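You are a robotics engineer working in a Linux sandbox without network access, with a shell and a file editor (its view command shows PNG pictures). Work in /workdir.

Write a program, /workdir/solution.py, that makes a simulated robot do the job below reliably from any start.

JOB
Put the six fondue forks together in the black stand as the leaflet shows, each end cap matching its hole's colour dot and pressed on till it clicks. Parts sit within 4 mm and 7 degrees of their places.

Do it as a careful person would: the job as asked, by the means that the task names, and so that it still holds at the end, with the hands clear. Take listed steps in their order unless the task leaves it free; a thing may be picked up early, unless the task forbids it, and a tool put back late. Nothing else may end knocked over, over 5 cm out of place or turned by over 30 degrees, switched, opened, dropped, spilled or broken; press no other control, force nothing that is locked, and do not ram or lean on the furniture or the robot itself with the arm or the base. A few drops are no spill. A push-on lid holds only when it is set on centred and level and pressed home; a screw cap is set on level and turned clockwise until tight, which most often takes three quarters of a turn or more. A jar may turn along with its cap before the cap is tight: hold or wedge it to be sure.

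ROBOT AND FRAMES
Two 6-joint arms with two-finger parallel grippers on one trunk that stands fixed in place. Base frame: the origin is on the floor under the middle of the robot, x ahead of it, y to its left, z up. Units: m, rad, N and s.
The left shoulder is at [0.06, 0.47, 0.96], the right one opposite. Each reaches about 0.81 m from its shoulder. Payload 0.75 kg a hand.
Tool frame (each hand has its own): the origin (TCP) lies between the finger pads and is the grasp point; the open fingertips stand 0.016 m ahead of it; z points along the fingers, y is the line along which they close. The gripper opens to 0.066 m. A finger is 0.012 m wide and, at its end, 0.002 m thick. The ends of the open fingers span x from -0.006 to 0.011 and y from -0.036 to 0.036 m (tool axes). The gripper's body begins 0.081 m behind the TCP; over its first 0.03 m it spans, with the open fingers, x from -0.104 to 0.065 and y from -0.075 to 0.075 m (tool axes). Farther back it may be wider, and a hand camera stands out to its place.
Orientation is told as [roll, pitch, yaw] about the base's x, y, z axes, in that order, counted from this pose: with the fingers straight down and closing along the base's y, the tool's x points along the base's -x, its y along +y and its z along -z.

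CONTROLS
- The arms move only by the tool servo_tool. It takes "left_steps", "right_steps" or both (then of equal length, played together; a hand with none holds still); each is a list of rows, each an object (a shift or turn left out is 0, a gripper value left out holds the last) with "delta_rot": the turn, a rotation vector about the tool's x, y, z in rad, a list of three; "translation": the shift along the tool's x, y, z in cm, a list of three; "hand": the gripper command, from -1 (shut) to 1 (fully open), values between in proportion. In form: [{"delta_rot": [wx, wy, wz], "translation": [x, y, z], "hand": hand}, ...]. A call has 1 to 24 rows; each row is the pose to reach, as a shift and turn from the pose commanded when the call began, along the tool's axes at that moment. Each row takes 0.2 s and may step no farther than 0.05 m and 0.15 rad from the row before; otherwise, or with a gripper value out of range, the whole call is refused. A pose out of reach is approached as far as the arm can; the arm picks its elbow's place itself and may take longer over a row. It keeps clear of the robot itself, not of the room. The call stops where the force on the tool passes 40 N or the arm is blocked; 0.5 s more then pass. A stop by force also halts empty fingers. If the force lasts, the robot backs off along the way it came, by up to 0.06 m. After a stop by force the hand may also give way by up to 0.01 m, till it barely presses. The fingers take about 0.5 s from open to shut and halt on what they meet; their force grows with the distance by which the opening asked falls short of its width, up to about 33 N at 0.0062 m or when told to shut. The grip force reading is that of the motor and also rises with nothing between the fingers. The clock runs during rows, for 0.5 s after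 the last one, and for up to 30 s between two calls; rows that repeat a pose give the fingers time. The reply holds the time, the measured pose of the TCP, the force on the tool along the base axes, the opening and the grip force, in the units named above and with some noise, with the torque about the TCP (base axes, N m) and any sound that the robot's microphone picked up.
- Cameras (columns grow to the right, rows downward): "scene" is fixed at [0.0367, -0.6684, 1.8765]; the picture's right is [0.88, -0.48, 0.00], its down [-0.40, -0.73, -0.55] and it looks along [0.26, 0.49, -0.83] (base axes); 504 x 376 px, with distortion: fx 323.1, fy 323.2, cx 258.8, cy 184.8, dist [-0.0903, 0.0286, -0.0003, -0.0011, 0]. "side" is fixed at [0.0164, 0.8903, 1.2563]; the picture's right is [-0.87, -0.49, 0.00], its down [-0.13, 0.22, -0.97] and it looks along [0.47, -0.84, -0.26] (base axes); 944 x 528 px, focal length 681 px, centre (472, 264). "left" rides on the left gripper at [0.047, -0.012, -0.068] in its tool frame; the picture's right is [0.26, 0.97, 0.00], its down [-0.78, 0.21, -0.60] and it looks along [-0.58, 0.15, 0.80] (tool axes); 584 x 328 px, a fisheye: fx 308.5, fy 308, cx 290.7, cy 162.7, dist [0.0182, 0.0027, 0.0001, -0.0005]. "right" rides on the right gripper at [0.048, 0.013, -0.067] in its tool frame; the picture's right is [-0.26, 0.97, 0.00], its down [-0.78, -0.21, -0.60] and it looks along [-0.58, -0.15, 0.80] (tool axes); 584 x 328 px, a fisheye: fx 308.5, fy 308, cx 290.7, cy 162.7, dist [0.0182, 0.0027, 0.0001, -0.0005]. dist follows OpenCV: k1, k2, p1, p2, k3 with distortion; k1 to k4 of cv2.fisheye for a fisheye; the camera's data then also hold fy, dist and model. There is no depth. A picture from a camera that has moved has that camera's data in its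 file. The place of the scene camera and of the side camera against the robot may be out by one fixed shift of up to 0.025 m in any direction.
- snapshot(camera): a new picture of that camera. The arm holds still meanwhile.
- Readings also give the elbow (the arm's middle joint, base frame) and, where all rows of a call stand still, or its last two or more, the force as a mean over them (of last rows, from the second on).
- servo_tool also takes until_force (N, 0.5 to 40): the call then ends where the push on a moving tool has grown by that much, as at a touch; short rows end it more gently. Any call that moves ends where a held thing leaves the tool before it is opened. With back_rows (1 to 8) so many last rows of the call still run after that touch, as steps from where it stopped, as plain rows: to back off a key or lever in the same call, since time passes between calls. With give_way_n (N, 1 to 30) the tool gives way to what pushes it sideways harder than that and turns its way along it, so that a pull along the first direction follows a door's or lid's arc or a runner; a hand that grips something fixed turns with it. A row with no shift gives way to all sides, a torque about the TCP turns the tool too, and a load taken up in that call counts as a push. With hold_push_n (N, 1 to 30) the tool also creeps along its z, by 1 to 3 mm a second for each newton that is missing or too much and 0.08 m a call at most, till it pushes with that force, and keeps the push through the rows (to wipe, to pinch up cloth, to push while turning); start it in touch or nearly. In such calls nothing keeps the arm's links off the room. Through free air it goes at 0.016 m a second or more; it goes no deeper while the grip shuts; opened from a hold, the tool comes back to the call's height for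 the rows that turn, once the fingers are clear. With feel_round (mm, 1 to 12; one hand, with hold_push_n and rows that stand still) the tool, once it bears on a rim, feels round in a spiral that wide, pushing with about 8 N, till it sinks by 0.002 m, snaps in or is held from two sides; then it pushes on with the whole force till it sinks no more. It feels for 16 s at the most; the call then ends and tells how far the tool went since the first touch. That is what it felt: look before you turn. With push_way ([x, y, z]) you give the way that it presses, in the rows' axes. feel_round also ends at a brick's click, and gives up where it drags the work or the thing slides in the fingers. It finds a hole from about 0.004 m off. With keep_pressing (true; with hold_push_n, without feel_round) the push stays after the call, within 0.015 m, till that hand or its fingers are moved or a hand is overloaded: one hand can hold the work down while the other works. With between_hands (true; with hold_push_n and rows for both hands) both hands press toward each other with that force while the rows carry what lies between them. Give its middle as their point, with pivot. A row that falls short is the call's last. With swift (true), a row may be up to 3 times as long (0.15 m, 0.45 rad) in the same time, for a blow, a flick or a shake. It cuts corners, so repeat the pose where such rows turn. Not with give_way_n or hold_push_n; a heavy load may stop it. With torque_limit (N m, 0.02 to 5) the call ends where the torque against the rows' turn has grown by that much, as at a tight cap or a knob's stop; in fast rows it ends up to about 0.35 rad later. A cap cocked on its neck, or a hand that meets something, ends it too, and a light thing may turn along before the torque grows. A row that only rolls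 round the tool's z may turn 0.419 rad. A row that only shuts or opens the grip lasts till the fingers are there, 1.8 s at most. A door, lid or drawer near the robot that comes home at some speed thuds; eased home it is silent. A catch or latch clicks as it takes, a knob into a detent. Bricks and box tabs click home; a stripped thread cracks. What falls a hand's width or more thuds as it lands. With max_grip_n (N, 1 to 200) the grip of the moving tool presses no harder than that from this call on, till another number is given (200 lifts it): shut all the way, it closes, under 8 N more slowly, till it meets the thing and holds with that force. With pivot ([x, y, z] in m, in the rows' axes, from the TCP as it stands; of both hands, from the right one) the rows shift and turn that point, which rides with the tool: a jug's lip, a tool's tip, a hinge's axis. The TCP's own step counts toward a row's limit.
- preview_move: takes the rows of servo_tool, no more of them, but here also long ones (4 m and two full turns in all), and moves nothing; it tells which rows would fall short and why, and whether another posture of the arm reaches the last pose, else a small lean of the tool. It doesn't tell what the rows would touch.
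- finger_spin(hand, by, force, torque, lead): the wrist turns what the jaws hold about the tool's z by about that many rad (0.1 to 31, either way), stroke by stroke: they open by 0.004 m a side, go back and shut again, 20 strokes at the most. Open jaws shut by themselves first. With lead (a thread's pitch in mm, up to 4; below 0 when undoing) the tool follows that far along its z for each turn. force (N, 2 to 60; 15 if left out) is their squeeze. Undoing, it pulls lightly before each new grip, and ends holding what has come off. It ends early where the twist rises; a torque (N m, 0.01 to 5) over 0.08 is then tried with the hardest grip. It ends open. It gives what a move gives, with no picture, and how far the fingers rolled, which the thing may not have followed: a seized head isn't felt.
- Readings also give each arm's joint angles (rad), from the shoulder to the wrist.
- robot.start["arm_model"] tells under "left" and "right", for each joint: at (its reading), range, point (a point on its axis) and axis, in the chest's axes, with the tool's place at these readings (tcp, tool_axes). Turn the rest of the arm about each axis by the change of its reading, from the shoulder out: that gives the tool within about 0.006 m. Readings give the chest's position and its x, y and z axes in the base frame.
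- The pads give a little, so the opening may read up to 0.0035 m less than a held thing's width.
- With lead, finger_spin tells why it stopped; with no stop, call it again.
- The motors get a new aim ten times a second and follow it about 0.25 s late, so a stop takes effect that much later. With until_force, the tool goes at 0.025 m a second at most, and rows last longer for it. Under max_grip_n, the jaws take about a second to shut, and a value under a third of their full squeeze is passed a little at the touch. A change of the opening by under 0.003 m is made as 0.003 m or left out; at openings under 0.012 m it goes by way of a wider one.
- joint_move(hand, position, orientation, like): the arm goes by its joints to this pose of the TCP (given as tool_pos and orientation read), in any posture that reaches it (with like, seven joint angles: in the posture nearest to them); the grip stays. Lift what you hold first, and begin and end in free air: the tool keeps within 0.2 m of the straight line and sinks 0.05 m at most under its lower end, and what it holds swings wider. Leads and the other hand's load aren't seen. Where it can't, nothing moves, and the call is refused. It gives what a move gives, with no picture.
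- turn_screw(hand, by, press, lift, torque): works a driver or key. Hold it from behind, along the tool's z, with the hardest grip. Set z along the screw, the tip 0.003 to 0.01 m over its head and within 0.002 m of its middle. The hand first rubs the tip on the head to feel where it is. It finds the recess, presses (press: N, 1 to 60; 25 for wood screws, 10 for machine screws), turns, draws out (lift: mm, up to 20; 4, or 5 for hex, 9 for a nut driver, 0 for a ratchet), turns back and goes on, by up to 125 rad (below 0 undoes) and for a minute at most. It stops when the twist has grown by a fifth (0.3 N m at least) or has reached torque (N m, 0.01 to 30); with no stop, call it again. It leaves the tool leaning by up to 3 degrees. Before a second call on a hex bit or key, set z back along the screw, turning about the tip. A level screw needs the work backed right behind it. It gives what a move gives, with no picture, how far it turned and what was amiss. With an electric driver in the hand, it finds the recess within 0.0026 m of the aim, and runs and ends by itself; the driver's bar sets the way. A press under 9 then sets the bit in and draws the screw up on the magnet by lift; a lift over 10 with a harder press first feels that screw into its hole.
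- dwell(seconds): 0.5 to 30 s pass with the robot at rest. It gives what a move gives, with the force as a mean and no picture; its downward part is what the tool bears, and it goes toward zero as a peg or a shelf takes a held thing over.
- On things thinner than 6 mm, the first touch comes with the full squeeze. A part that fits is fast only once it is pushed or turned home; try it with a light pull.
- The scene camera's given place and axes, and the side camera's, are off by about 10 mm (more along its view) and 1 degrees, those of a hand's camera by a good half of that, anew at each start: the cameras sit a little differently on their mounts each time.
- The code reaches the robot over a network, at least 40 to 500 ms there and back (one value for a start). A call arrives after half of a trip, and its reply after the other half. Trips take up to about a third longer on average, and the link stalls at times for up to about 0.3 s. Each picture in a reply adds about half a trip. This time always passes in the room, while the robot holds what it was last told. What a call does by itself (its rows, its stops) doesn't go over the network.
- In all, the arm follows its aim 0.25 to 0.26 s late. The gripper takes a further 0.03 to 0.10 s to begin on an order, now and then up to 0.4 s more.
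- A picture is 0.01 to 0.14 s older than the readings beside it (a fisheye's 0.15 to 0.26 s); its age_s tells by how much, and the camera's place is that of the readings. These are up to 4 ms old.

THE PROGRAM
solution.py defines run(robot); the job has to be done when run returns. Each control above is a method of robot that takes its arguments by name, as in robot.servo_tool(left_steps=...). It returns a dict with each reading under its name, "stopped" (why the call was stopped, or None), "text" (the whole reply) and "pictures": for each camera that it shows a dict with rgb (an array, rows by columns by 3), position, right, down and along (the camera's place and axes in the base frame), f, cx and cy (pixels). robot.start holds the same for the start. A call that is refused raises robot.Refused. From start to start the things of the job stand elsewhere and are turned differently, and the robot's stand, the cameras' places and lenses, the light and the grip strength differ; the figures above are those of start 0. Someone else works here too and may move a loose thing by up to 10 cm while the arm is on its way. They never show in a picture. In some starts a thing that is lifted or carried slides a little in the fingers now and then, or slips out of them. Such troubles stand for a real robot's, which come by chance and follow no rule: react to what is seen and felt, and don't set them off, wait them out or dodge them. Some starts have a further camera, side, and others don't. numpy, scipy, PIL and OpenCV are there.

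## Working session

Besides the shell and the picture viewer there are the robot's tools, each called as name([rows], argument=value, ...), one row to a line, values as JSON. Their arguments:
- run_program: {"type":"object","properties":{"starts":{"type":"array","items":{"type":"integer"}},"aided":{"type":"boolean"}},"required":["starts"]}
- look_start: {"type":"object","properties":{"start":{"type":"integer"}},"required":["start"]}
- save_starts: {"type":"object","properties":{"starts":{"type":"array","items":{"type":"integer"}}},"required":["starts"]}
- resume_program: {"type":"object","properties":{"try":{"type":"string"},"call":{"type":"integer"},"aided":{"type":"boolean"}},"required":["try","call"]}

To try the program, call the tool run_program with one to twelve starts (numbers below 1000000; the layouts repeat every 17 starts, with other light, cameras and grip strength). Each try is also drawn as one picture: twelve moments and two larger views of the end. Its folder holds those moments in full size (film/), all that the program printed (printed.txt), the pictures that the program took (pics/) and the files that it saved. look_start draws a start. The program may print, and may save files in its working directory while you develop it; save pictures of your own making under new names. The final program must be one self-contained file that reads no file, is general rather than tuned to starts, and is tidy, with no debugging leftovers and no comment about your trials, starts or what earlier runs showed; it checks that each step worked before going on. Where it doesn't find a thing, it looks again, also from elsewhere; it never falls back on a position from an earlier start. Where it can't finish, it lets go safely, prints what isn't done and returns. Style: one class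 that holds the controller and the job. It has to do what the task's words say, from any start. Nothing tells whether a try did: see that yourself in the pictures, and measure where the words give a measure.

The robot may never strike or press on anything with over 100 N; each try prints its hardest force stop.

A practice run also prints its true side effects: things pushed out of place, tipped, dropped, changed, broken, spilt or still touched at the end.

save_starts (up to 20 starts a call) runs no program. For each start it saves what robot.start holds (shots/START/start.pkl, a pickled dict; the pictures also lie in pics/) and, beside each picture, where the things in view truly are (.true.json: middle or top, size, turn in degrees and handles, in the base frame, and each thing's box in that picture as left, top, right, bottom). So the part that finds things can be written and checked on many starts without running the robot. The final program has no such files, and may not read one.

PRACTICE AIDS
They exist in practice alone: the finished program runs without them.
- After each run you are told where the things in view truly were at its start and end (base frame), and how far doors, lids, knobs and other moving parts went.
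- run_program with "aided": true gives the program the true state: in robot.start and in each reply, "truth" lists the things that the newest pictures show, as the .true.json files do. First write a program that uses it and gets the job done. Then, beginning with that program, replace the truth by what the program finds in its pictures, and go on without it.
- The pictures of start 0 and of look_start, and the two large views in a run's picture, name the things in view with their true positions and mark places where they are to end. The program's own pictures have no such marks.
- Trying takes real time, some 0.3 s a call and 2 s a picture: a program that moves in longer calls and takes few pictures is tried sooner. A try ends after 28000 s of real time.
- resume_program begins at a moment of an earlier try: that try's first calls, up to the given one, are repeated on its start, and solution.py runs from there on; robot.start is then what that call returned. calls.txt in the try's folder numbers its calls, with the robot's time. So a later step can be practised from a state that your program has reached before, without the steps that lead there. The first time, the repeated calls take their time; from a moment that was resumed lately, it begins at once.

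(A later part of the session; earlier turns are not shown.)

```bash
cd /workdir; cat src/g_work.py
```

```text
    # ------------------------------------------------------------ planning

    def seat(self, kind, hole):
        """Where a part of this kind ends in a hole's fork."""
        if kind == "stem":
            return self.stand.pose @ frame(STAND_HOLES[hole] * MM)
        return self.forks[hole][0].pose @ frame(PARTS[kind].seat * Z)

    def ease(self, hand, tools, opening, rise, part):
        """For a table of tool poses at a part: above zero if the hand can come, rise and leave,
        and the higher the more room and reach it has to spare. After a trouble, chance has a say."""
        spare = np.ones(tools.shape[:2])
        for back, up in ((0, 0), (0, rise), (STAND_OFF, 0), (STAND_OFF / 2, 0), (0, rise / 2), (0, rise / 5)):
            good = spare > 0
            joints = joints_for(hand, frame(up * Z) @ tools[good] @ frame(-back * Z))
            value = self.joint_margin(hand, joints) / 0.2
            room = self.room(hand, joints[value > 0], opening, [part], loaded=False)
            value[value > 0] = np.minimum(value[value > 0], np.interp(room / MM, (-1.5, 1.5, 8), (0, 0.07, 1)))
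            spare[good] = np.minimum(spare[good], value)
        neighbours = (np.roll(spare, 1, 1).clip(0) + np.roll(spare, -1, 1).clip(0)) / 2
        chance = self.rng.uniform(1 - self.unrest, 1, spare.shape)
        return np.where(spare > 0, 0.9 * spare + 0.1 * neighbours, 0) * chance

    @staticmethod
    def easiest(poses, eases):
        """The hand and the pose with the highest ease."""
        side, *index = np.unravel_index(np.argmax(eases), np.shape(eases))
        if not np.any(eases):
            raise RuntimeError("no hand has room for the next step")
        return HANDS[side], poses[tuple(index)]

    def eases(self, kind, pose, rise, part=None):
        """For each hand and grip, the ease of every grasp of a part at a pose."""
        spec = PARTS[kind]
        return {hand: [way.worth * self.ease(hand, pose @ way.poses, spec.width + way.play, rise, part)
                       for way in spec.grips] for hand in HANDS}

    @staticmethod
    def moves(part, goal, taking, putting):
        """For each hand and grip that can, the easiest way to bring a part to a goal (a hole or a pose)."""
        spec = PARTS[part.kind]
        for hand in HANDS:
            for way, first, second in zip(spec.grips, taking[hand], putting[hand]):
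                both = np.minimum(first.max(1), second.max(1))
                both += 0.05 * both * (first.mean(1) + second.mean(1))
                row = both.argmax()
                if both[row] > 0:
                    yield Record(ease=both[row], hand=hand, part=part, origin=part.pose, goal=goal,
                                 opening=spec.width + way.play, take=way.poses[row, first[row].argmax()],
                                 put=way.poses[row, second[row].argmax()])

    def stops(self, kind):
        """Free poses on the board at which a part may be stood."""
        points, room = self.ground(carry(self.board.pose, PARTS[kind].stops * MM))
        return frame(points[room > 19 * MM])

    def detours(self, parts, hole, taking, putting):
        """First moves of two, for a hole to which no hand brings a part with ease. A stem comes
        from another hole; a handle or cap is stood on the board, to be taken anew."""
        kind, lift = parts[0].kind, PARTS[parts[0].kind].lift
        if kind == "stem":
            for fork in self.forks:
                if fork and not getattr(fork[0], "relayed", False):
                    yield from self.moves(fork[0], hole, self.eases(kind, fork[0].pose, lift, fork[0]), putting)
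            return
        for stop in self.stops(kind):
            there = self.eases(kind, stop, lift)
            onward = max((move.ease for move in self.moves(parts[0], hole, there, putting)), default=0)
            for part in parts if onward else ():
                for move in self.moves(part, stop, taking[part.name], there):
                    move.ease = 0.7 * min(move.ease, onward) + 0.001 * onward
                    yield move

    def plan(self, kind):
        """The next move for a kind of part, or None. The hole that is hardest to reach comes
        first; moves with next to no room come last."""
        spec, loose = PARTS[kind], self.loose(kind)
        low = any(middle_of(part)[2] < COUNTER_TOP + 35 * MM for part in loose)
        self.unexplored.shape = KITCHEN if low else CAP_LEVEL
        taking = {part.name: self.eases(kind, part.pose, spec.lift, part) for part in loose}
        putting = {hole: self.eases(kind, self.seat(kind, hole), spec.depth + HOVER, *self.forks[hole][-1:])
                   for hole in self.open_holes(kind)}
        tight = []
        for hole in sorted(putting, key=lambda hole: np.sum(list(putting[hole].values()))):
            parts = [part for part in loose if getattr(part, "hole", hole) == hole]
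            moves = [move for part in parts for move in self.moves(part, hole, taking[part.name], putting[hole])]
            if parts and all(move.ease < 0.15 for move in moves):
                moves += self.detours(parts, hole, taking, putting[hole])
            tight += moves
            if any(move.ease > TIGHT for move in moves):
                break
        return max(tight, key=lambda move: move.ease, default=None)

    # ------------------------------------------------------------ taking a part

    def spot(self, hand, part, shift):
        """Corrects a resting part's pose by a close view and rates how clearly it shows.
        Gives its pose as the hand's readings place it."""
        view = self.snap(hand)
        before, near = view.pose, [thing for thing in self.landmarks() if thing is not part]
        freedoms = [freedom([view], view.pose, 1.5, 0.2), self.resting(part, shift)]
        search([view], near, freedoms[:1], self.things, self.rng, 500)
        search([view], [part], freedoms[1:], self.things, self.rng, 500)
        fit([view], near + [part], freedoms, self.things)
        part.quality = agreement([view], [part], self.things, crisp=part.kind == "cap")
        if part.kind == "cap" and self.hole_for([view], part) not in (part.hole, None):
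            part.quality = 0
        return before @ inv(view.pose) @ part.pose

    def expect(self, part, least):
        """Gives up a part that did not show where it was thought to be."""
        if part.quality < least:
            self.lose(part)
            raise RuntimeError(f"a {part.kind} is not where it should be")

    def approach(self, hand, part, grasp, opening, shift):
        """Brings the open hand before a part; gives the part's pose as spot does."""
        self.park(OTHER[hand])
        self.set_opening(hand, opening)
        stand_off = part.pose @ grasp @ frame(-STAND_OFF * Z)
        self.travel(hand, joints_for(hand, stand_off))
        self.settle(hand, stand_off, PAD, 2.5 * MM)
        return self.spot(hand, part, shift)

    def draw_back(self, hand):
        self.glide(hand, self.tool(hand) @ frame(-STAND_OFF * Z), 10 * MM)

    def grip_at(self, hand, tool):
        """Moves the open hand in to a pose and shuts it there."""
        before = self.tool(hand)
        self.glide(hand, tool, 10 * MM)
        if norm(carry(self.tool(hand), PAD) - carry(tool, PAD)) > 8 * MM:
            self.glide(hand, before, 10 * MM)
            raise RuntimeError(f"something is in the {hand} hand's way")
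        self.settle(hand, tool, PAD, 0.8 * MM)
        self.jump(hand, self.aim_for(hand, self.joints(hand), 0))
        self.set_opening(hand, 0)

    def holds(self, hand):
        return self.opening(hand) > max(0.3 * MM, PARTS[self.arms[hand].held.kind].width - 5 * MM)

    def take(self, move):
        """Grips a part and lifts it clear."""
        hand, part, arm = move.hand, move.part, self.arms[move.hand]
        tool = self.approach(hand, part, move.take, move.opening, 3) @ move.take
        self.expect(part, 0.4)
        self.grip_at(hand, tool)
        part.relayed = self.unseat(part)
        arm.held, arm.in_hand, self.move = part, inv(move.take), move
        if self.holds(hand):
            self.glide(hand, frame(PARTS[part.kind].lift * Z) @ self.tool(hand), 8 * MM)

    def release(self, move):
        """Eases off, lets go and draws the fingers back."""
        hand = move.hand
        self.steer(hand, [self.aim_for(hand, self.joints(hand), 0)], 6 * MM, rest=1)
        self.arms[hand].held = self.move = None
        self.set_opening(hand, move.opening)
        self.draw_back(hand)

    def set_down(self, move, pose, grasp):
        """Rests the held part at a pose."""
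        hand, part = move.hand, move.part
        tool = self.over_seat(hand, pose @ grasp, pose, 0)
        above = frame(PARTS[part.kind].lift * Z) @ tool
        self.travel(hand, joints_for(hand, above))
        self.settle(hand, above, PAD, MM)
        self.glide(hand, frame(-2 * MM * Z) @ tool, 4 * MM)
        self.release(move)
        part.pose = pose

    def put_back(self, move):
        """Rests the held part where it was taken; a handle beside its peg."""
        pose = move.origin
        if move.part.kind == "handle" and pose[2, 2] > 0.7:
            pose = min(self.stops("handle"), key=lambda stop: norm(place(stop) - place(pose)), default=pose)
        self.set_down(move, pose, move.take)

    def slide_rack(self, shift):
        """Takes the empty rack by a side wall and slides it along the counter."""
        rack, opening = self.rack, 36 * MM
        walls = frame(np.array([(x, -30, 62) for x in (-60.5, 60.5)]) * MM, 90 * DEG * Z)[:, None]
        poses = walls @ turned(Y, np.arange(90, 140, 6) * DEG) @ frame(-PAD)
        hand, grasp = self.easiest(poses, [
            np.minimum(self.ease(hand, rack.pose @ poses, opening, 0, None),
                       self.ease(hand, frame(shift) @ rack.pose @ poses, opening, 0, rack)) for hand in HANDS])
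        self.grip_at(hand, self.approach(hand, rack, grasp, opening, 3) @ grasp)
        start = self.tool(hand)
        try:
            if self.opening(hand) < 5 * MM:
                raise RuntimeError("the rack is not in the hand")
            self.glide(hand, frame(shift) @ start, 6 * MM)
        finally:
            rack.pose = frame((place(self.tool(hand)) - place(start)) * (1, 1, 0)) @ rack.pose
            self.set_opening(hand, opening)
            self.draw_back(hand)
        self.spot(hand, rack, 3)

    # ------------------------------------------------------------ fitting a part

    def over_seat(self, hand, tool, seat, height):
        """The tool pose nearest to the given one with the held part in line above its seat."""
        part = tool @ self.arms[hand].in_hand
        return about(place(part), swing(part[:3, 2], seat[:3, 2]), carry(seat, height * Z) - place(part)) @ tool

    def watch(self, hand, hole):
        """Two views of the held part and its place from the other hand: well apart, and not
        along the row, where the forks would hide one another."""
        part = self.arms[hand].held
        kind, seat = PARTS[part.kind], self.seat(part.kind, hole)
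        mouth = carry(seat, (kind.depth + kind.end) * Z)
        targets = np.array([mouth - 15 * MM * Z * (part.kind != "stem") + 2 * MM * Z,
                            carry(part.pose, kind.end * Z), carry(part.pose, kind.middle / 2 * Z)])
        path = [joints_for(hand, self.over_seat(hand, self.tool(hand), seat, share * kind.depth))
                for share in (0, 0.5)]
        eyes, views = [carry(self.tool(hand), -0.1 * Z)], []

        def across(joints, candidates):
            rays = unit(candidates - mouth)
            level = unit(rays * (1, 1, 0))
            apart = abs(np.cross(level, unit((eyes[-1] - mouth) * (1, 1, 0)))[:, 2])
            lined_up = np.maximum(0, 0.45 - abs(level @ self.stand.pose[:3, 1]))
            chance = 0.3 * self.unrest * self.rng.normal(size=len(rays))
            return apart - 5 * lined_up - 2 * norm(candidates - mouth, axis=1) - abs(rays[:, 2] - 0.35) + chance

        for _ in range(2):
            view = self.look(OTHER[hand], targets, (0.15, 0.36), across, path, [part] + self.forks[hole])
            if view:
                views.append(view)
                eyes.append(place(view.pose))
        if not views:
            raise RuntimeError("the other hand cannot see the place")
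        return views

    def measure(self, hand, hole, views):
        """Measures the held part against its place in the other hand's views and a view of its own."""
        arm, part, own = self.arms[hand], self.arms[hand].held, self.snap(hand)
        fork, group = self.forks[hole], [self.stand] + sum(self.forks, [])
        pads = self.tool(hand) @ frame(PAD)
        for member in fork:
            member.pose = self.seat(member.kind, hole)
        cameras = [freedom([view], view.pose, 1.5, 0.2) for view in views]
        for view, camera in zip(views, cameras):
            search([view], group, [camera], self.things, self.rng, 500)
        guess, tries = (part.pose, own.pose), []
        for slips in ((1,), (3, 1), (5, 2, 1)):
            part.pose, own.pose = guess
            for slip in slips:
                freedoms = [freedom([part], pads, (3 * slip, 0.7, 3 * slip), (1, 3 * slip, 1)),
                            freedom([part, own], pads, 2, 0.3)]
                search(views + [own], [part], freedoms, self.things, self.rng, 3000)
            quality = agreement(views + [own], [part], self.things, len(part.shape.outline))
            tries.append((quality - 0.02 * slips[0], part.pose, own.pose, freedoms))
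        _, part.pose, own.pose, freedoms = max(tries, key=lambda attempt: attempt[0])
        if fork:
            freedoms.append(freedom(fork, fork[0].pose, (0.5, 0.5, 0.2), (0.15, 0.15, 0)))
            search(views, fork, freedoms[-1:], self.things, self.rng, 500)
        fit(views + [own], group + [part], freedoms + cameras, self.things)
        arm.in_hand = inv(self.tool(hand)) @ part.pose
        part.quality = agreement(views + [own], [part], self.things)
        return own

    def offset_from(self, hand, seat):
        """The held part's leading end, told from where it is when seated."""
        part = self.arms[hand].held
        end = PARTS[part.kind].end * Z
        return carry(inv(seat) @ part.pose, end) - end

    def lower(self, hand, seat, height, pace):
        """Lowers the held part along its seat's axis; gives the height at which it ends."""
        self.glide(hand, self.over_seat(hand, self.tool(hand), seat, height), pace)
        return self.offset_from(hand, seat)[2]

    def enter(self, hand, hole, hop):
        """Brings the held part's end right over its place and lowers it; if it stands on the rim,
        tries again a hop to either side. Gives whether it went on."""
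        arm, kind = self.arms[hand], PARTS[self.arms[hand].held.kind]
        seat = self.seat(arm.held.kind, hole)
        for aside in (ZERO, hop, -2 * hop):
            arm.in_hand = frame(-aside @ self.tool(hand)[:3, :3]) @ arm.in_hand
            goal = self.over_seat(hand, self.tool(hand), seat, kind.depth + 4 * MM)
            self.glide(hand, goal, 5 * MM)
            self.settle(hand, goal, carry(arm.in_hand, kind.end * Z), kind.play)
            if self.lower(hand, seat, kind.depth - 10 * MM, 3 * MM) < kind.depth - kind.bite:
                return True
            self.lower(hand, seat, kind.depth + 8 * MM, 5 * MM)
        arm.in_hand = frame(-hop @ self.tool(hand)[:3, :3]) @ arm.in_hand
        self.lower(hand, seat, kind.depth + HOVER, 5 * MM)
        return False

    def press(self, hand, point, target, forces):
        """Pushes a point of the tool down on a target, harder step by step, till something clicks
        or slides. The joints are aimed so that the push stays upright."""
        joints, start, aside = self.joints(hand), carry(self.tool(hand), point), ZERO
        give = levers(hand, joints, start) / JOINT_STIFFNESS[:, None]
        rest = self.aim_for(hand, joints, np.tanh(give @ -Z / 2e-4))
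        for force in forces:
            where = carry(self.tool(hand), point)
            if self.clicked or where[2] < start[2] - 4 * MM:
                break
            aside = aside + 400 * (target - where) * (1, 1, 0)
            self.steer(hand, [rest + give @ (aside - force * Z)], 6 * MM, rest=2)

    def put(self, move):
        """Fits the held part into or onto its place."""
        hand, part, hole, kind = move.hand, move.part, move.goal, PARTS[move.part.kind]
        above = frame((kind.depth + HOVER) * Z) @ self.seat(part.kind, hole) @ move.put
        self.travel(hand, joints_for(hand, above))
        self.clicked = False
        for turn in (0, 90, 0, 45):
            views = self.watch(hand, hole)
            self.measure(hand, hole, views)
            sight = unit(sum(unit(place(part.pose) - place(view.pose)) for view in views) * (1, 1, 0))
            if self.enter(hand, hole, carry(turned(Z, turn * DEG), 2 * MM * sight)):
                break
            self.unrest = 0.6
        else:
            if part.kind != "stem":
                self.put_back(move)
                self.lose(part)
            raise RuntimeError(f"a {part.kind} does not go onto its place")
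        seat = self.seat(part.kind, hole)
        if part.kind == "cap":
            forces = np.linspace(5, 0.72 * self.reading[hand + "_gripper_force"], 5)
            self.press(hand, place(self.arms[hand].in_hand), place(seat), forces)
            part.home = self.clicked
        else:
            self.lower(hand, seat, 25 * MM, 8 * MM)
            self.lower(hand, seat, -4 * MM, 4 * MM)
        self.release(move)
        part.pose = seat
        if part.kind != "cap":
            self.spot(hand, part, 1)
            self.expect(part, 0.25)
        part.pose, self.unrest = seat, 0
        self.forks[hole].append(part)

    def push_home(self, cap):
        """Presses a cap that sits on its fork home with the flat underside of the shut fingers."""
        top = frame(16 * MM * Z)
        tilts = turned(Y, np.pi / 2 + UNDERSIDE_SLOPE + np.array([0, 7, 14]) * DEG)[:, None]
        poses = top @ YAWS @ tilts @ frame(-UNDERSIDE)
        hand, grasp = self.easiest(poses, [
            self.ease(hand, cap.pose @ poses, 0, 2 * HOVER, cap) * [[1], [0.3], [0.1]] for hand in HANDS])
        pose = self.approach(hand, cap, frame(-HOVER * Z) @ grasp, 30 * MM, 0.5)
        tool, self.clicked = pose @ grasp, False
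        self.glide(hand, frame(HOVER * Z) @ tool @ frame(-STAND_OFF * Z), 10 * MM)
        self.set_opening(hand, 0)
        self.glide(hand, frame(HOVER * Z) @ tool, 10 * MM)
        self.settle(hand, frame(7 * MM * Z) @ tool, UNDERSIDE, MM)
        self.glide(hand, frame(-4 * MM * Z) @ tool, 3 * MM)
        self.press(hand, UNDERSIDE, place(pose), np.arange(6, 35, 4))
        self.steer(hand, [self.aim_for(hand, self.joints(hand), 0)], 6 * MM)
        self.glide(hand, frame(2 * HOVER * Z) @ tool, 8 * MM)
        cap.home = self.clicked
        if not cap.home:
            if self.unrest:
                self.lose(cap)
            raise RuntimeError("a cap does not click")

    # ------------------------------------------------------------ the whole job

    def unclicked(self):
        return [fork[2] for fork in self.forks if len(fork) == 3 and not getattr(fork[2], "home", False)]

    def take_next(self, kind):
        """Takes the next part; a cap that the rack hems in is made room for first."""
        move = self.plan(kind)
        hemmed_in = any(distance_to(self.rack, place(cap.pose)[None], 0.15)[0] < 0.15 for cap in self.loose("cap"))
        if hemmed_in and self.rack_home is None and (move is None or move.ease < TIGHT):
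            home = place(self.rack.pose)
            self.slide_rack(0.1 * Y * np.sign(home[1] - place(self.stand.pose)[1]))
            self.rack_home = home
        elif move:
            self.take(move)
        else:
            for part in filter(is_lying, self.loose(kind)):
                self.lose(part)
            raise RuntimeError(f"no {kind} can be brought to its place")

    def work_on(self, kind):
        """Does the next piece of work on one kind of part."""
        move = self.move
        if move and not self.holds(move.hand):
            self.release(move)
            self.lose(move.part)
            raise RuntimeError(f"a {kind} is not in the hand")
        if move and np.ndim(move.goal):
            self.set_down(move, move.goal, move.put)
        elif move:
            self.put(move)
        elif self.missing(kind) and (self.searches < 2 or not self.loose(kind)):
            self.find_parts(kind)
        elif self.open_holes(kind):
            self.take_next(kind)
        else:
            self.push_home(self.rng.choice(self.unclicked()))

    def assemble(self, kind):
        """Fits all parts of one kind, taking the work up again after a trouble."""
        troubles = 0
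        while self.open_holes(kind) or self.unclicked():
            try:
                self.work_on(kind)
            except self.failures as trouble:
                troubles, self.unrest = troubles + 1, 0.6
                if troubles > 12:
                    raise
                print(f"Trying again: {trouble}.")

    def clear_hands(self):
        """Puts back what is still held and draws both arms away."""
        try:
            if self.move and self.holds(self.move.hand):
                self.put_back(self.move)
            if self.rack_home is not None:
                self.slide_rack(self.rack_home - place(self.rack.pose))
            for hand in HANDS:
                self.park(hand)
        except self.failures as trouble:
            print(f"The hands are not clear: {trouble}.")

    def run(self):
        try:
            self.survey()
            for kind in PARTS:
                self.assemble(kind)
            print("All six forks are together and every cap has clicked.")
        except self.failures as trouble:
            print(f"Not finished: {trouble}.")
            for number, fork in enumerate(self.forks, 1):
                lacking = list(PARTS)[len(fork):] or ["click"] * (fork[2] in self.unclicked())
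                if lacking:
                    print(f"Fork {number} lacks its {', '.join(lacking)}.")
        self.clear_hands()


def run(robot):
    ForkJob(robot).run()
```

run_program(starts=[112,113,114,115,116,117])

```text
start 112: the program ran to its end; ended at 1780 s after 734 calls; force stops 0; side effects: none; picture: runs/022_start112/film.png
truly, at the start (base frame, m): fork stand middle [0.505, 0.04, 0.97], turned -90.0 degrees; fork stem middle [0.39, -0.171, 1.023], turned -63.0 degrees; fork handle middle [0.397, 0.165, 0.953], turned -90.0 degrees; fork stem middle [0.428, -0.152, 1.023], turned -63.0 degrees; fork handle middle [0.397, 0.123, 0.953], turned -90.0 degrees; fork stem middle [0.408, -0.207, 1.023], turned -63.0 degrees; fork handle middle [0.397, 0.081, 0.953], turned -90.0 degrees; fork stem middle [0.446, -0.188, 1.023], turned -63.0 degrees; fork handle middle [0.397, 0.039, 0.953], turned -90.0 degrees; fork stem middle [0.426, -0.243, 1.023], turned -63.0 degrees; fork handle middle [0.397, -0.003, 0.953], turned -90.0 degrees; fork stem middle [0.464, -0.224, 1.023], turned -63.0 degrees; fork handle middle [0.397, -0.045, 0.953], turned -90.0 degrees; end cap middle [0.351, 0.039, 0.92], turned -90.0 degrees; end cap middle [0.306, -0.08, 0.908], turned -123.0 degrees; end cap middle [0.294, 0.19, 0.908], turned 94.0 degrees
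truly, at the end (base frame, m): fork stand middle [0.505, 0.04, 0.97], turned -90.0 degrees; fork stem middle [0.505, 0.019, 1.033], turned -16.0 degrees; fork handle middle [0.506, 0.018, 1.093], turned -85.0 degrees; fork stem middle [0.505, 0.145, 1.033], turned -32.0 degrees; fork handle middle [0.505, 0.06, 1.093], turned -79.0 degrees; fork stem middle [0.505, -0.023, 1.033], turned -59.0 degrees; fork handle middle [0.506, 0.102, 1.093], turned -77.0 degrees; fork stem middle [0.505, 0.103, 1.033], turned -40.0 degrees; fork handle middle [0.505, 0.144, 1.093], turned -56.0 degrees; fork stem middle [0.505, -0.065, 1.033], turned -75.0 degrees; fork handle middle [0.505, -0.065, 1.093], turned -58.0 degrees; fork stem middle [0.505, 0.061, 1.033], turned -109.0 degrees; fork handle middle [0.505, -0.022, 1.093], turned -66.0 degrees; end cap middle [0.505, 0.145, 1.143], turned -109.0 degrees; end cap middle [0.505, 0.103, 1.143], turned -128.0 degrees; end cap middle [0.505, 0.061, 1.143], turned -31.0 degrees
All six forks are together and every cap has clicked.

start 113: the program ran to its end; ended at 1931 s after 872 calls; force stops 0; side effects: none; picture: runs/022_start113/film.png
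truly, at the start (base frame, m): fork stand middle [0.557, 0.166, 0.97], turned -91.0 degrees; fork stem middle [0.451, -0.101, 1.023], turned -99.0 degrees; fork handle middle [0.427, 0.267, 0.953], turned -90.0 degrees; fork stem middle [0.492, -0.107, 1.023], turned -99.0 degrees; fork handle middle [0.428, 0.225, 0.953], turned -90.0 degrees; fork stem middle [0.444, -0.14, 1.023], turned -99.0 degrees; fork handle middle [0.428, 0.183, 0.953], turned -90.0 degrees; fork stem middle [0.486, -0.147, 1.023], turned -99.0 degrees; fork handle middle [0.428, 0.141, 0.953], turned -90.0 degrees; fork stem middle [0.438, -0.18, 1.023], turned -99.0 degrees; fork handle middle [0.428, 0.099, 0.953], turned -90.0 degrees; fork stem middle [0.48, -0.186, 1.023], turned -99.0 degrees; fork handle middle [0.429, 0.057, 0.953], turned -90.0 degrees; end cap middle [0.382, 0.141, 0.92], turned -90.0 degrees; end cap middle [0.428, 0.009, 0.908], turned 70.0 degrees; end cap middle [0.364, 0.35, 0.908], turned 64.0 degrees
truly, at the end (base frame, m): fork stand middle [0.557, 0.166, 0.97], turned -91.0 degrees; fork stem middle [0.556, 0.103, 1.033], turned -47.0 degrees; fork handle middle [0.555, 0.062, 1.093], turned -49.0 degrees; fork stem middle [0.557, 0.145, 1.033], turned -45.0 degrees; fork handle middle [0.556, 0.103, 1.093], turned -41.0 degrees; fork stem middle [0.56, 0.271, 1.033], turned -4.0 degrees; fork handle middle [0.558, 0.145, 1.093], turned -33.0 degrees; fork stem middle [0.555, 0.061, 1.033], turned -57.0 degrees; fork handle middle [0.558, 0.186, 1.093], turned -8.0 degrees; fork stem middle [0.557, 0.187, 1.033], turned -23.0 degrees; fork handle middle [0.559, 0.229, 1.093], turned -13.0 degrees; fork stem middle [0.558, 0.229, 1.033], turned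 -44.0 degrees; fork handle middle [0.56, 0.271, 1.093], turned -19.0 degrees; end cap middle [0.56, 0.271, 1.143], turned -127.0 degrees; end cap middle [0.558, 0.229, 1.143], turned 3.0 degrees; end cap middle [0.557, 0.187, 1.143], turned -63.0 degrees
All six forks are together and every cap has clicked.

start 114: the program ran to its end; ended at 1731 s after 671 calls; force stops 0; side effects: none; picture: runs/022_start114/film.png
truly, at the start (base frame, m): fork stand middle [0.505, 0.116, 0.97], turned -85.0 degrees; fork stem middle [0.355, -0.157, 1.023], turned -70.0 degrees; fork handle middle [0.416, 0.193, 0.953], turned -91.0 degrees; fork stem middle [0.394, -0.143, 1.023], turned -70.0 degrees; fork handle middle [0.415, 0.151, 0.953], turned -91.0 degrees; fork stem middle [0.369, -0.195, 1.023], turned -70.0 degrees; fork handle middle [0.414, 0.109, 0.953], turned -91.0 degrees; fork stem middle [0.408, -0.18, 1.023], turned -70.0 degrees; fork handle middle [0.412, 0.067, 0.953], turned -91.0 degrees; fork stem middle [0.382, -0.232, 1.023], turned -70.0 degrees; fork handle middle [0.411, 0.025, 0.953], turned -91.0 degrees; fork stem middle [0.422, -0.218, 1.023], turned -70.0 degrees; fork handle middle [0.41, -0.017, 0.953], turned -91.0 degrees; end cap middle [0.367, 0.068, 0.92], turned -91.0 degrees; end cap middle [0.364, -0.015, 0.92], turned -91.0 degrees; end cap middle [0.309, 0.193, 0.908], turned -175.0 degrees
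truly, at the end (base frame, m): fork stand middle [0.505, 0.116, 0.97], turned -85.0 degrees; fork stem middle [0.511, 0.054, 1.033], turned 0.0 degrees; fork handle middle [0.512, 0.053, 1.093], turned -72.0 degrees; fork stem middle [0.504, 0.137, 1.033], turned -50.0 degrees; fork handle middle [0.507, 0.095, 1.093], turned -77.0 degrees; fork stem middle [0.5, 0.179, 1.033], turned -34.0 degrees; fork handle middle [0.504, 0.137, 1.093], turned -73.0 degrees; fork stem middle [0.496, 0.221, 1.033], turned 4.0 degrees; fork handle middle [0.515, 0.011, 1.093], turned -71.0 degrees; fork stem middle [0.515, 0.012, 1.033], turned -53.0 degrees; fork handle middle [0.5, 0.178, 1.093], turned -32.0 degrees; fork stem middle [0.507, 0.095, 1.033], turned -107.0 degrees; fork handle middle [0.381, -0.091, 0.907], turned -57.0 degrees; end cap middle [0.366, 0.068, 0.92], turned -92.0 degrees; end cap middle [0.364, -0.016, 0.92], turned -92.0 degrees; end cap middle [0.309, 0.193, 0.908], turned -175.0 degrees
Trying again: a handle is not where it should be.
Trying again: no handle can be brought to its place.
Trying again: no handle can be brought to its place.
Trying again: no handle can be brought to its place.
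Trying again: no handle can be brought to its place.
Trying again: no handle can be brought to its place.
Trying again: no handle can be brought to its place.
Trying again: no handle can be brought to its place.
Trying again: no handle can be brought to its place.
Trying again: no handle can be brought to its place.
Trying again: no handle can be brought to its place.
Trying again: no handle can be brought to its place.
Not finished: no handle can be brought to its place.
Fork 1 lacks its handle, cap.
Fork 2 lacks its cap.
Fork 3 lacks its cap.
Fork 4 lacks its cap.
Fork 5 lacks its cap.
Fork 6 lacks its cap.

start 115: the program ran to its end; ended at 1787 s after 757 calls; force stops 0; side effects: none; picture: runs/022_start115/film.png
truly, at the start (base frame, m): fork stand middle [0.505, -0.11, 0.97], turned -90.0 degrees; fork stem middle [0.387, -0.364, 1.023], turned -76.0 degrees; fork handle middle [0.397, 0.015, 0.953], turned -90.0 degrees; fork stem middle [0.428, -0.354, 1.023], turned -76.0 degrees; fork handle middle [0.397, -0.027, 0.953], turned -90.0 degrees; fork stem middle [0.397, -0.403, 1.023], turned -76.0 degrees; fork handle middle [0.397, -0.069, 0.953], turned -90.0 degrees; fork stem middle [0.438, -0.393, 1.023], turned -76.0 degrees; fork handle middle [0.397, -0.111, 0.953], turned -90.0 degrees; fork stem middle [0.407, -0.442, 1.023], turned -76.0 degrees; fork handle middle [0.397, -0.153, 0.953], turned -90.0 degrees; fork stem middle [0.448, -0.432, 1.023], turned -76.0 degrees; fork handle middle [0.397, -0.195, 0.953], turned -90.0 degrees; end cap middle [0.355, -0.146, 0.92], turned -128.0 degrees; end cap middle [0.327, -0.227, 0.907], turned 125.0 degrees; end cap middle [0.323, 0.02, 0.908], turned -66.0 degrees
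truly, at the end (base frame, m): fork stand middle [0.505, -0.11, 0.97], turned -90.0 degrees; fork stem middle [0.505, -0.005, 1.033], turned -16.0 degrees; fork handle middle [0.505, -0.214, 1.093], turned -66.0 degrees; fork stem middle [0.505, -0.131, 1.033], turned -31.0 degrees; fork handle middle [0.505, -0.172, 1.093], turned -84.0 degrees; fork stem middle [0.505, -0.047, 1.033], turned -3.0 degrees; fork handle middle [0.506, -0.131, 1.093], turned -89.0 degrees; fork stem middle [0.505, -0.173, 1.033], turned -31.0 degrees; fork handle middle [0.505, -0.089, 1.093], turned -83.0 degrees; fork stem middle [0.505, -0.089, 1.033], turned -23.0 degrees; fork handle middle [0.506, -0.047, 1.093], turned -71.0 degrees; fork stem middle [0.505, -0.215, 1.033], turned -12.0 degrees; fork handle middle [0.506, -0.005, 1.093], turned -65.0 degrees; end cap middle [0.505, -0.005, 1.143], turned -121.0 degrees; end cap middle [0.505, -0.047, 1.143], turned -94.0 degrees; end cap middle [0.505, -0.089, 1.143], turned -140.0 degrees
All six forks are together and every cap has clicked.

start 116: the program ran to its end; ended at 2606 s after 1210 calls; force stops 0; side effects: none; picture: runs/022_start116/film.png
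truly, at the start (base frame, m): fork stand middle [0.506, 0.111, 0.97], turned -80.0 degrees; fork stem middle [0.372, -0.146, 1.023], turned -87.0 degrees; fork handle middle [0.405, 0.207, 0.953], turned -90.0 degrees; fork stem middle [0.414, -0.144, 1.023], turned -87.0 degrees; fork handle middle [0.405, 0.165, 0.953], turned -90.0 degrees; fork stem middle [0.374, -0.186, 1.023], turned -87.0 degrees; fork handle middle [0.404, 0.123, 0.953], turned -90.0 degrees; fork stem middle [0.416, -0.184, 1.023], turned -87.0 degrees; fork handle middle [0.404, 0.081, 0.953], turned -90.0 degrees; fork stem middle [0.376, -0.226, 1.023], turned -87.0 degrees; fork handle middle [0.404, 0.039, 0.953], turned -90.0 degrees; fork stem middle [0.418, -0.224, 1.023], turned -87.0 degrees; fork handle middle [0.404, -0.003, 0.953], turned -90.0 degrees; end cap middle [0.358, 0.081, 0.92], turned -90.0 degrees; end cap middle [0.358, -0.003, 0.92], turned -90.0 degrees; end cap middle [0.318, 0.235, 0.908], turned 80.0 degrees
truly, at the end (base frame, m): fork stand middle [0.507, 0.111, 0.97], turned -80.0 degrees; fork stem middle [0.503, 0.132, 1.033], turned -12.0 degrees; fork handle middle [0.518, 0.048, 1.093], turned -78.0 degrees; fork stem middle [0.496, 0.173, 1.033], turned -41.0 degrees; fork handle middle [0.51, 0.09, 1.093], turned -73.0 degrees; fork stem middle [0.517, 0.049, 1.033], turned -42.0 degrees; fork handle middle [0.504, 0.132, 1.093], turned -68.0 degrees; fork stem middle [0.51, 0.09, 1.033], turned -51.0 degrees; fork handle middle [0.497, 0.173, 1.093], turned -26.0 degrees; fork stem middle [0.524, 0.007, 1.033], turned -54.0 degrees; fork handle middle [0.49, 0.214, 1.093], turned -57.0 degrees; fork stem middle [0.489, 0.214, 1.033],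 turned -44.0 degrees; fork handle middle [0.524, 0.007, 1.093], turned -53.0 degrees; end cap middle [0.489, 0.214, 1.143], turned -71.0 degrees; end cap middle [0.496, 0.173, 1.143], turned -123.0 degrees; end cap middle [0.503, 0.132, 1.143], turned 65.0 degrees
Trying again: a cap does not click.
Trying again: a cap does not click.
Trying again: a cap does not click.
Trying again: a cap does not click.
Trying again: a cap does not click.
Trying again: a cap does not click.
Trying again: a cap does not click.
Trying again: a cap does not click.
Trying again: a cap does not click.
Trying again: a cap does not click.
Trying again: a cap does not click.
Trying again: a cap does not click.
Not finished: a cap does not click.
Fork 6 lacks its cap.

start 117: the program ran to its end; ended at 1840 s after 743 calls; force stops 0; side effects: none; picture: runs/022_start117/film.png
truly, at the start (base frame, m): fork stand middle [0.503, -0.012, 0.97], turned -90.0 degrees; fork stem middle [0.424, -0.234, 1.023], turned -120.0 degrees; fork handle middle [0.397, 0.115, 0.953], turned -90.0 degrees; fork stem middle [0.46, -0.254, 1.023], turned -120.0 degrees; fork handle middle [0.397, 0.073, 0.953], turned -90.0 degrees; fork stem middle [0.404, -0.268, 1.023], turned -120.0 degrees; fork handle middle [0.397, 0.031, 0.953], turned -90.0 degrees; fork stem middle [0.44, -0.289, 1.023], turned -120.0 degrees; fork handle middle [0.397, -0.011, 0.953], turned -90.0 degrees; fork stem middle [0.384, -0.303, 1.023], turned -120.0 degrees; fork handle middle [0.397, -0.053, 0.953], turned -90.0 degrees; fork stem middle [0.42, -0.324, 1.023], turned -120.0 degrees; fork handle middle [0.397, -0.095, 0.953], turned -90.0 degrees; end cap middle [0.351, -0.011, 0.92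], turned -90.0 degrees; end cap middle [0.385, -0.14, 0.908], turned -109.0 degrees; end cap middle [0.321, 0.194, 0.908], turned -165.0 degrees
truly, at the end (base frame, m): fork stand middle [0.503, -0.012, 0.97], turned -90.0 degrees; fork stem middle [0.504, -0.117, 1.033], turned -72.0 degrees; fork handle middle [0.503, 0.009, 1.093], turned -84.0 degrees; fork stem middle [0.504, -0.075, 1.033], turned -75.0 degrees; fork handle middle [0.504, 0.05, 1.093], turned -80.0 degrees; fork stem middle [0.503, 0.05, 1.033], turned -59.0 degrees; fork handle middle [0.504, 0.093, 1.093], turned -68.0 degrees; fork stem middle [0.503, -0.033, 1.033], turned -81.0 degrees; fork handle middle [0.504, -0.117, 1.093], turned -64.0 degrees; fork stem middle [0.503, 0.093, 1.033], turned -41.0 degrees; fork handle middle [0.504, -0.075, 1.093], turned -81.0 degrees; fork stem middle [0.503, 0.009, 1.033], turned -59.0 degrees; fork handle middle [0.503, -0.033, 1.093], turned -71.0 degrees; end cap middle [0.503, 0.093, 1.143], turned -106.0 degrees; end cap middle [0.503, 0.05, 1.143], turned 143.0 degrees; end cap middle [0.503, 0.009, 1.143], turned 157.0 degrees
Trying again: a cap is not where it should be.
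All six forks are together and every cap has clicked.
```

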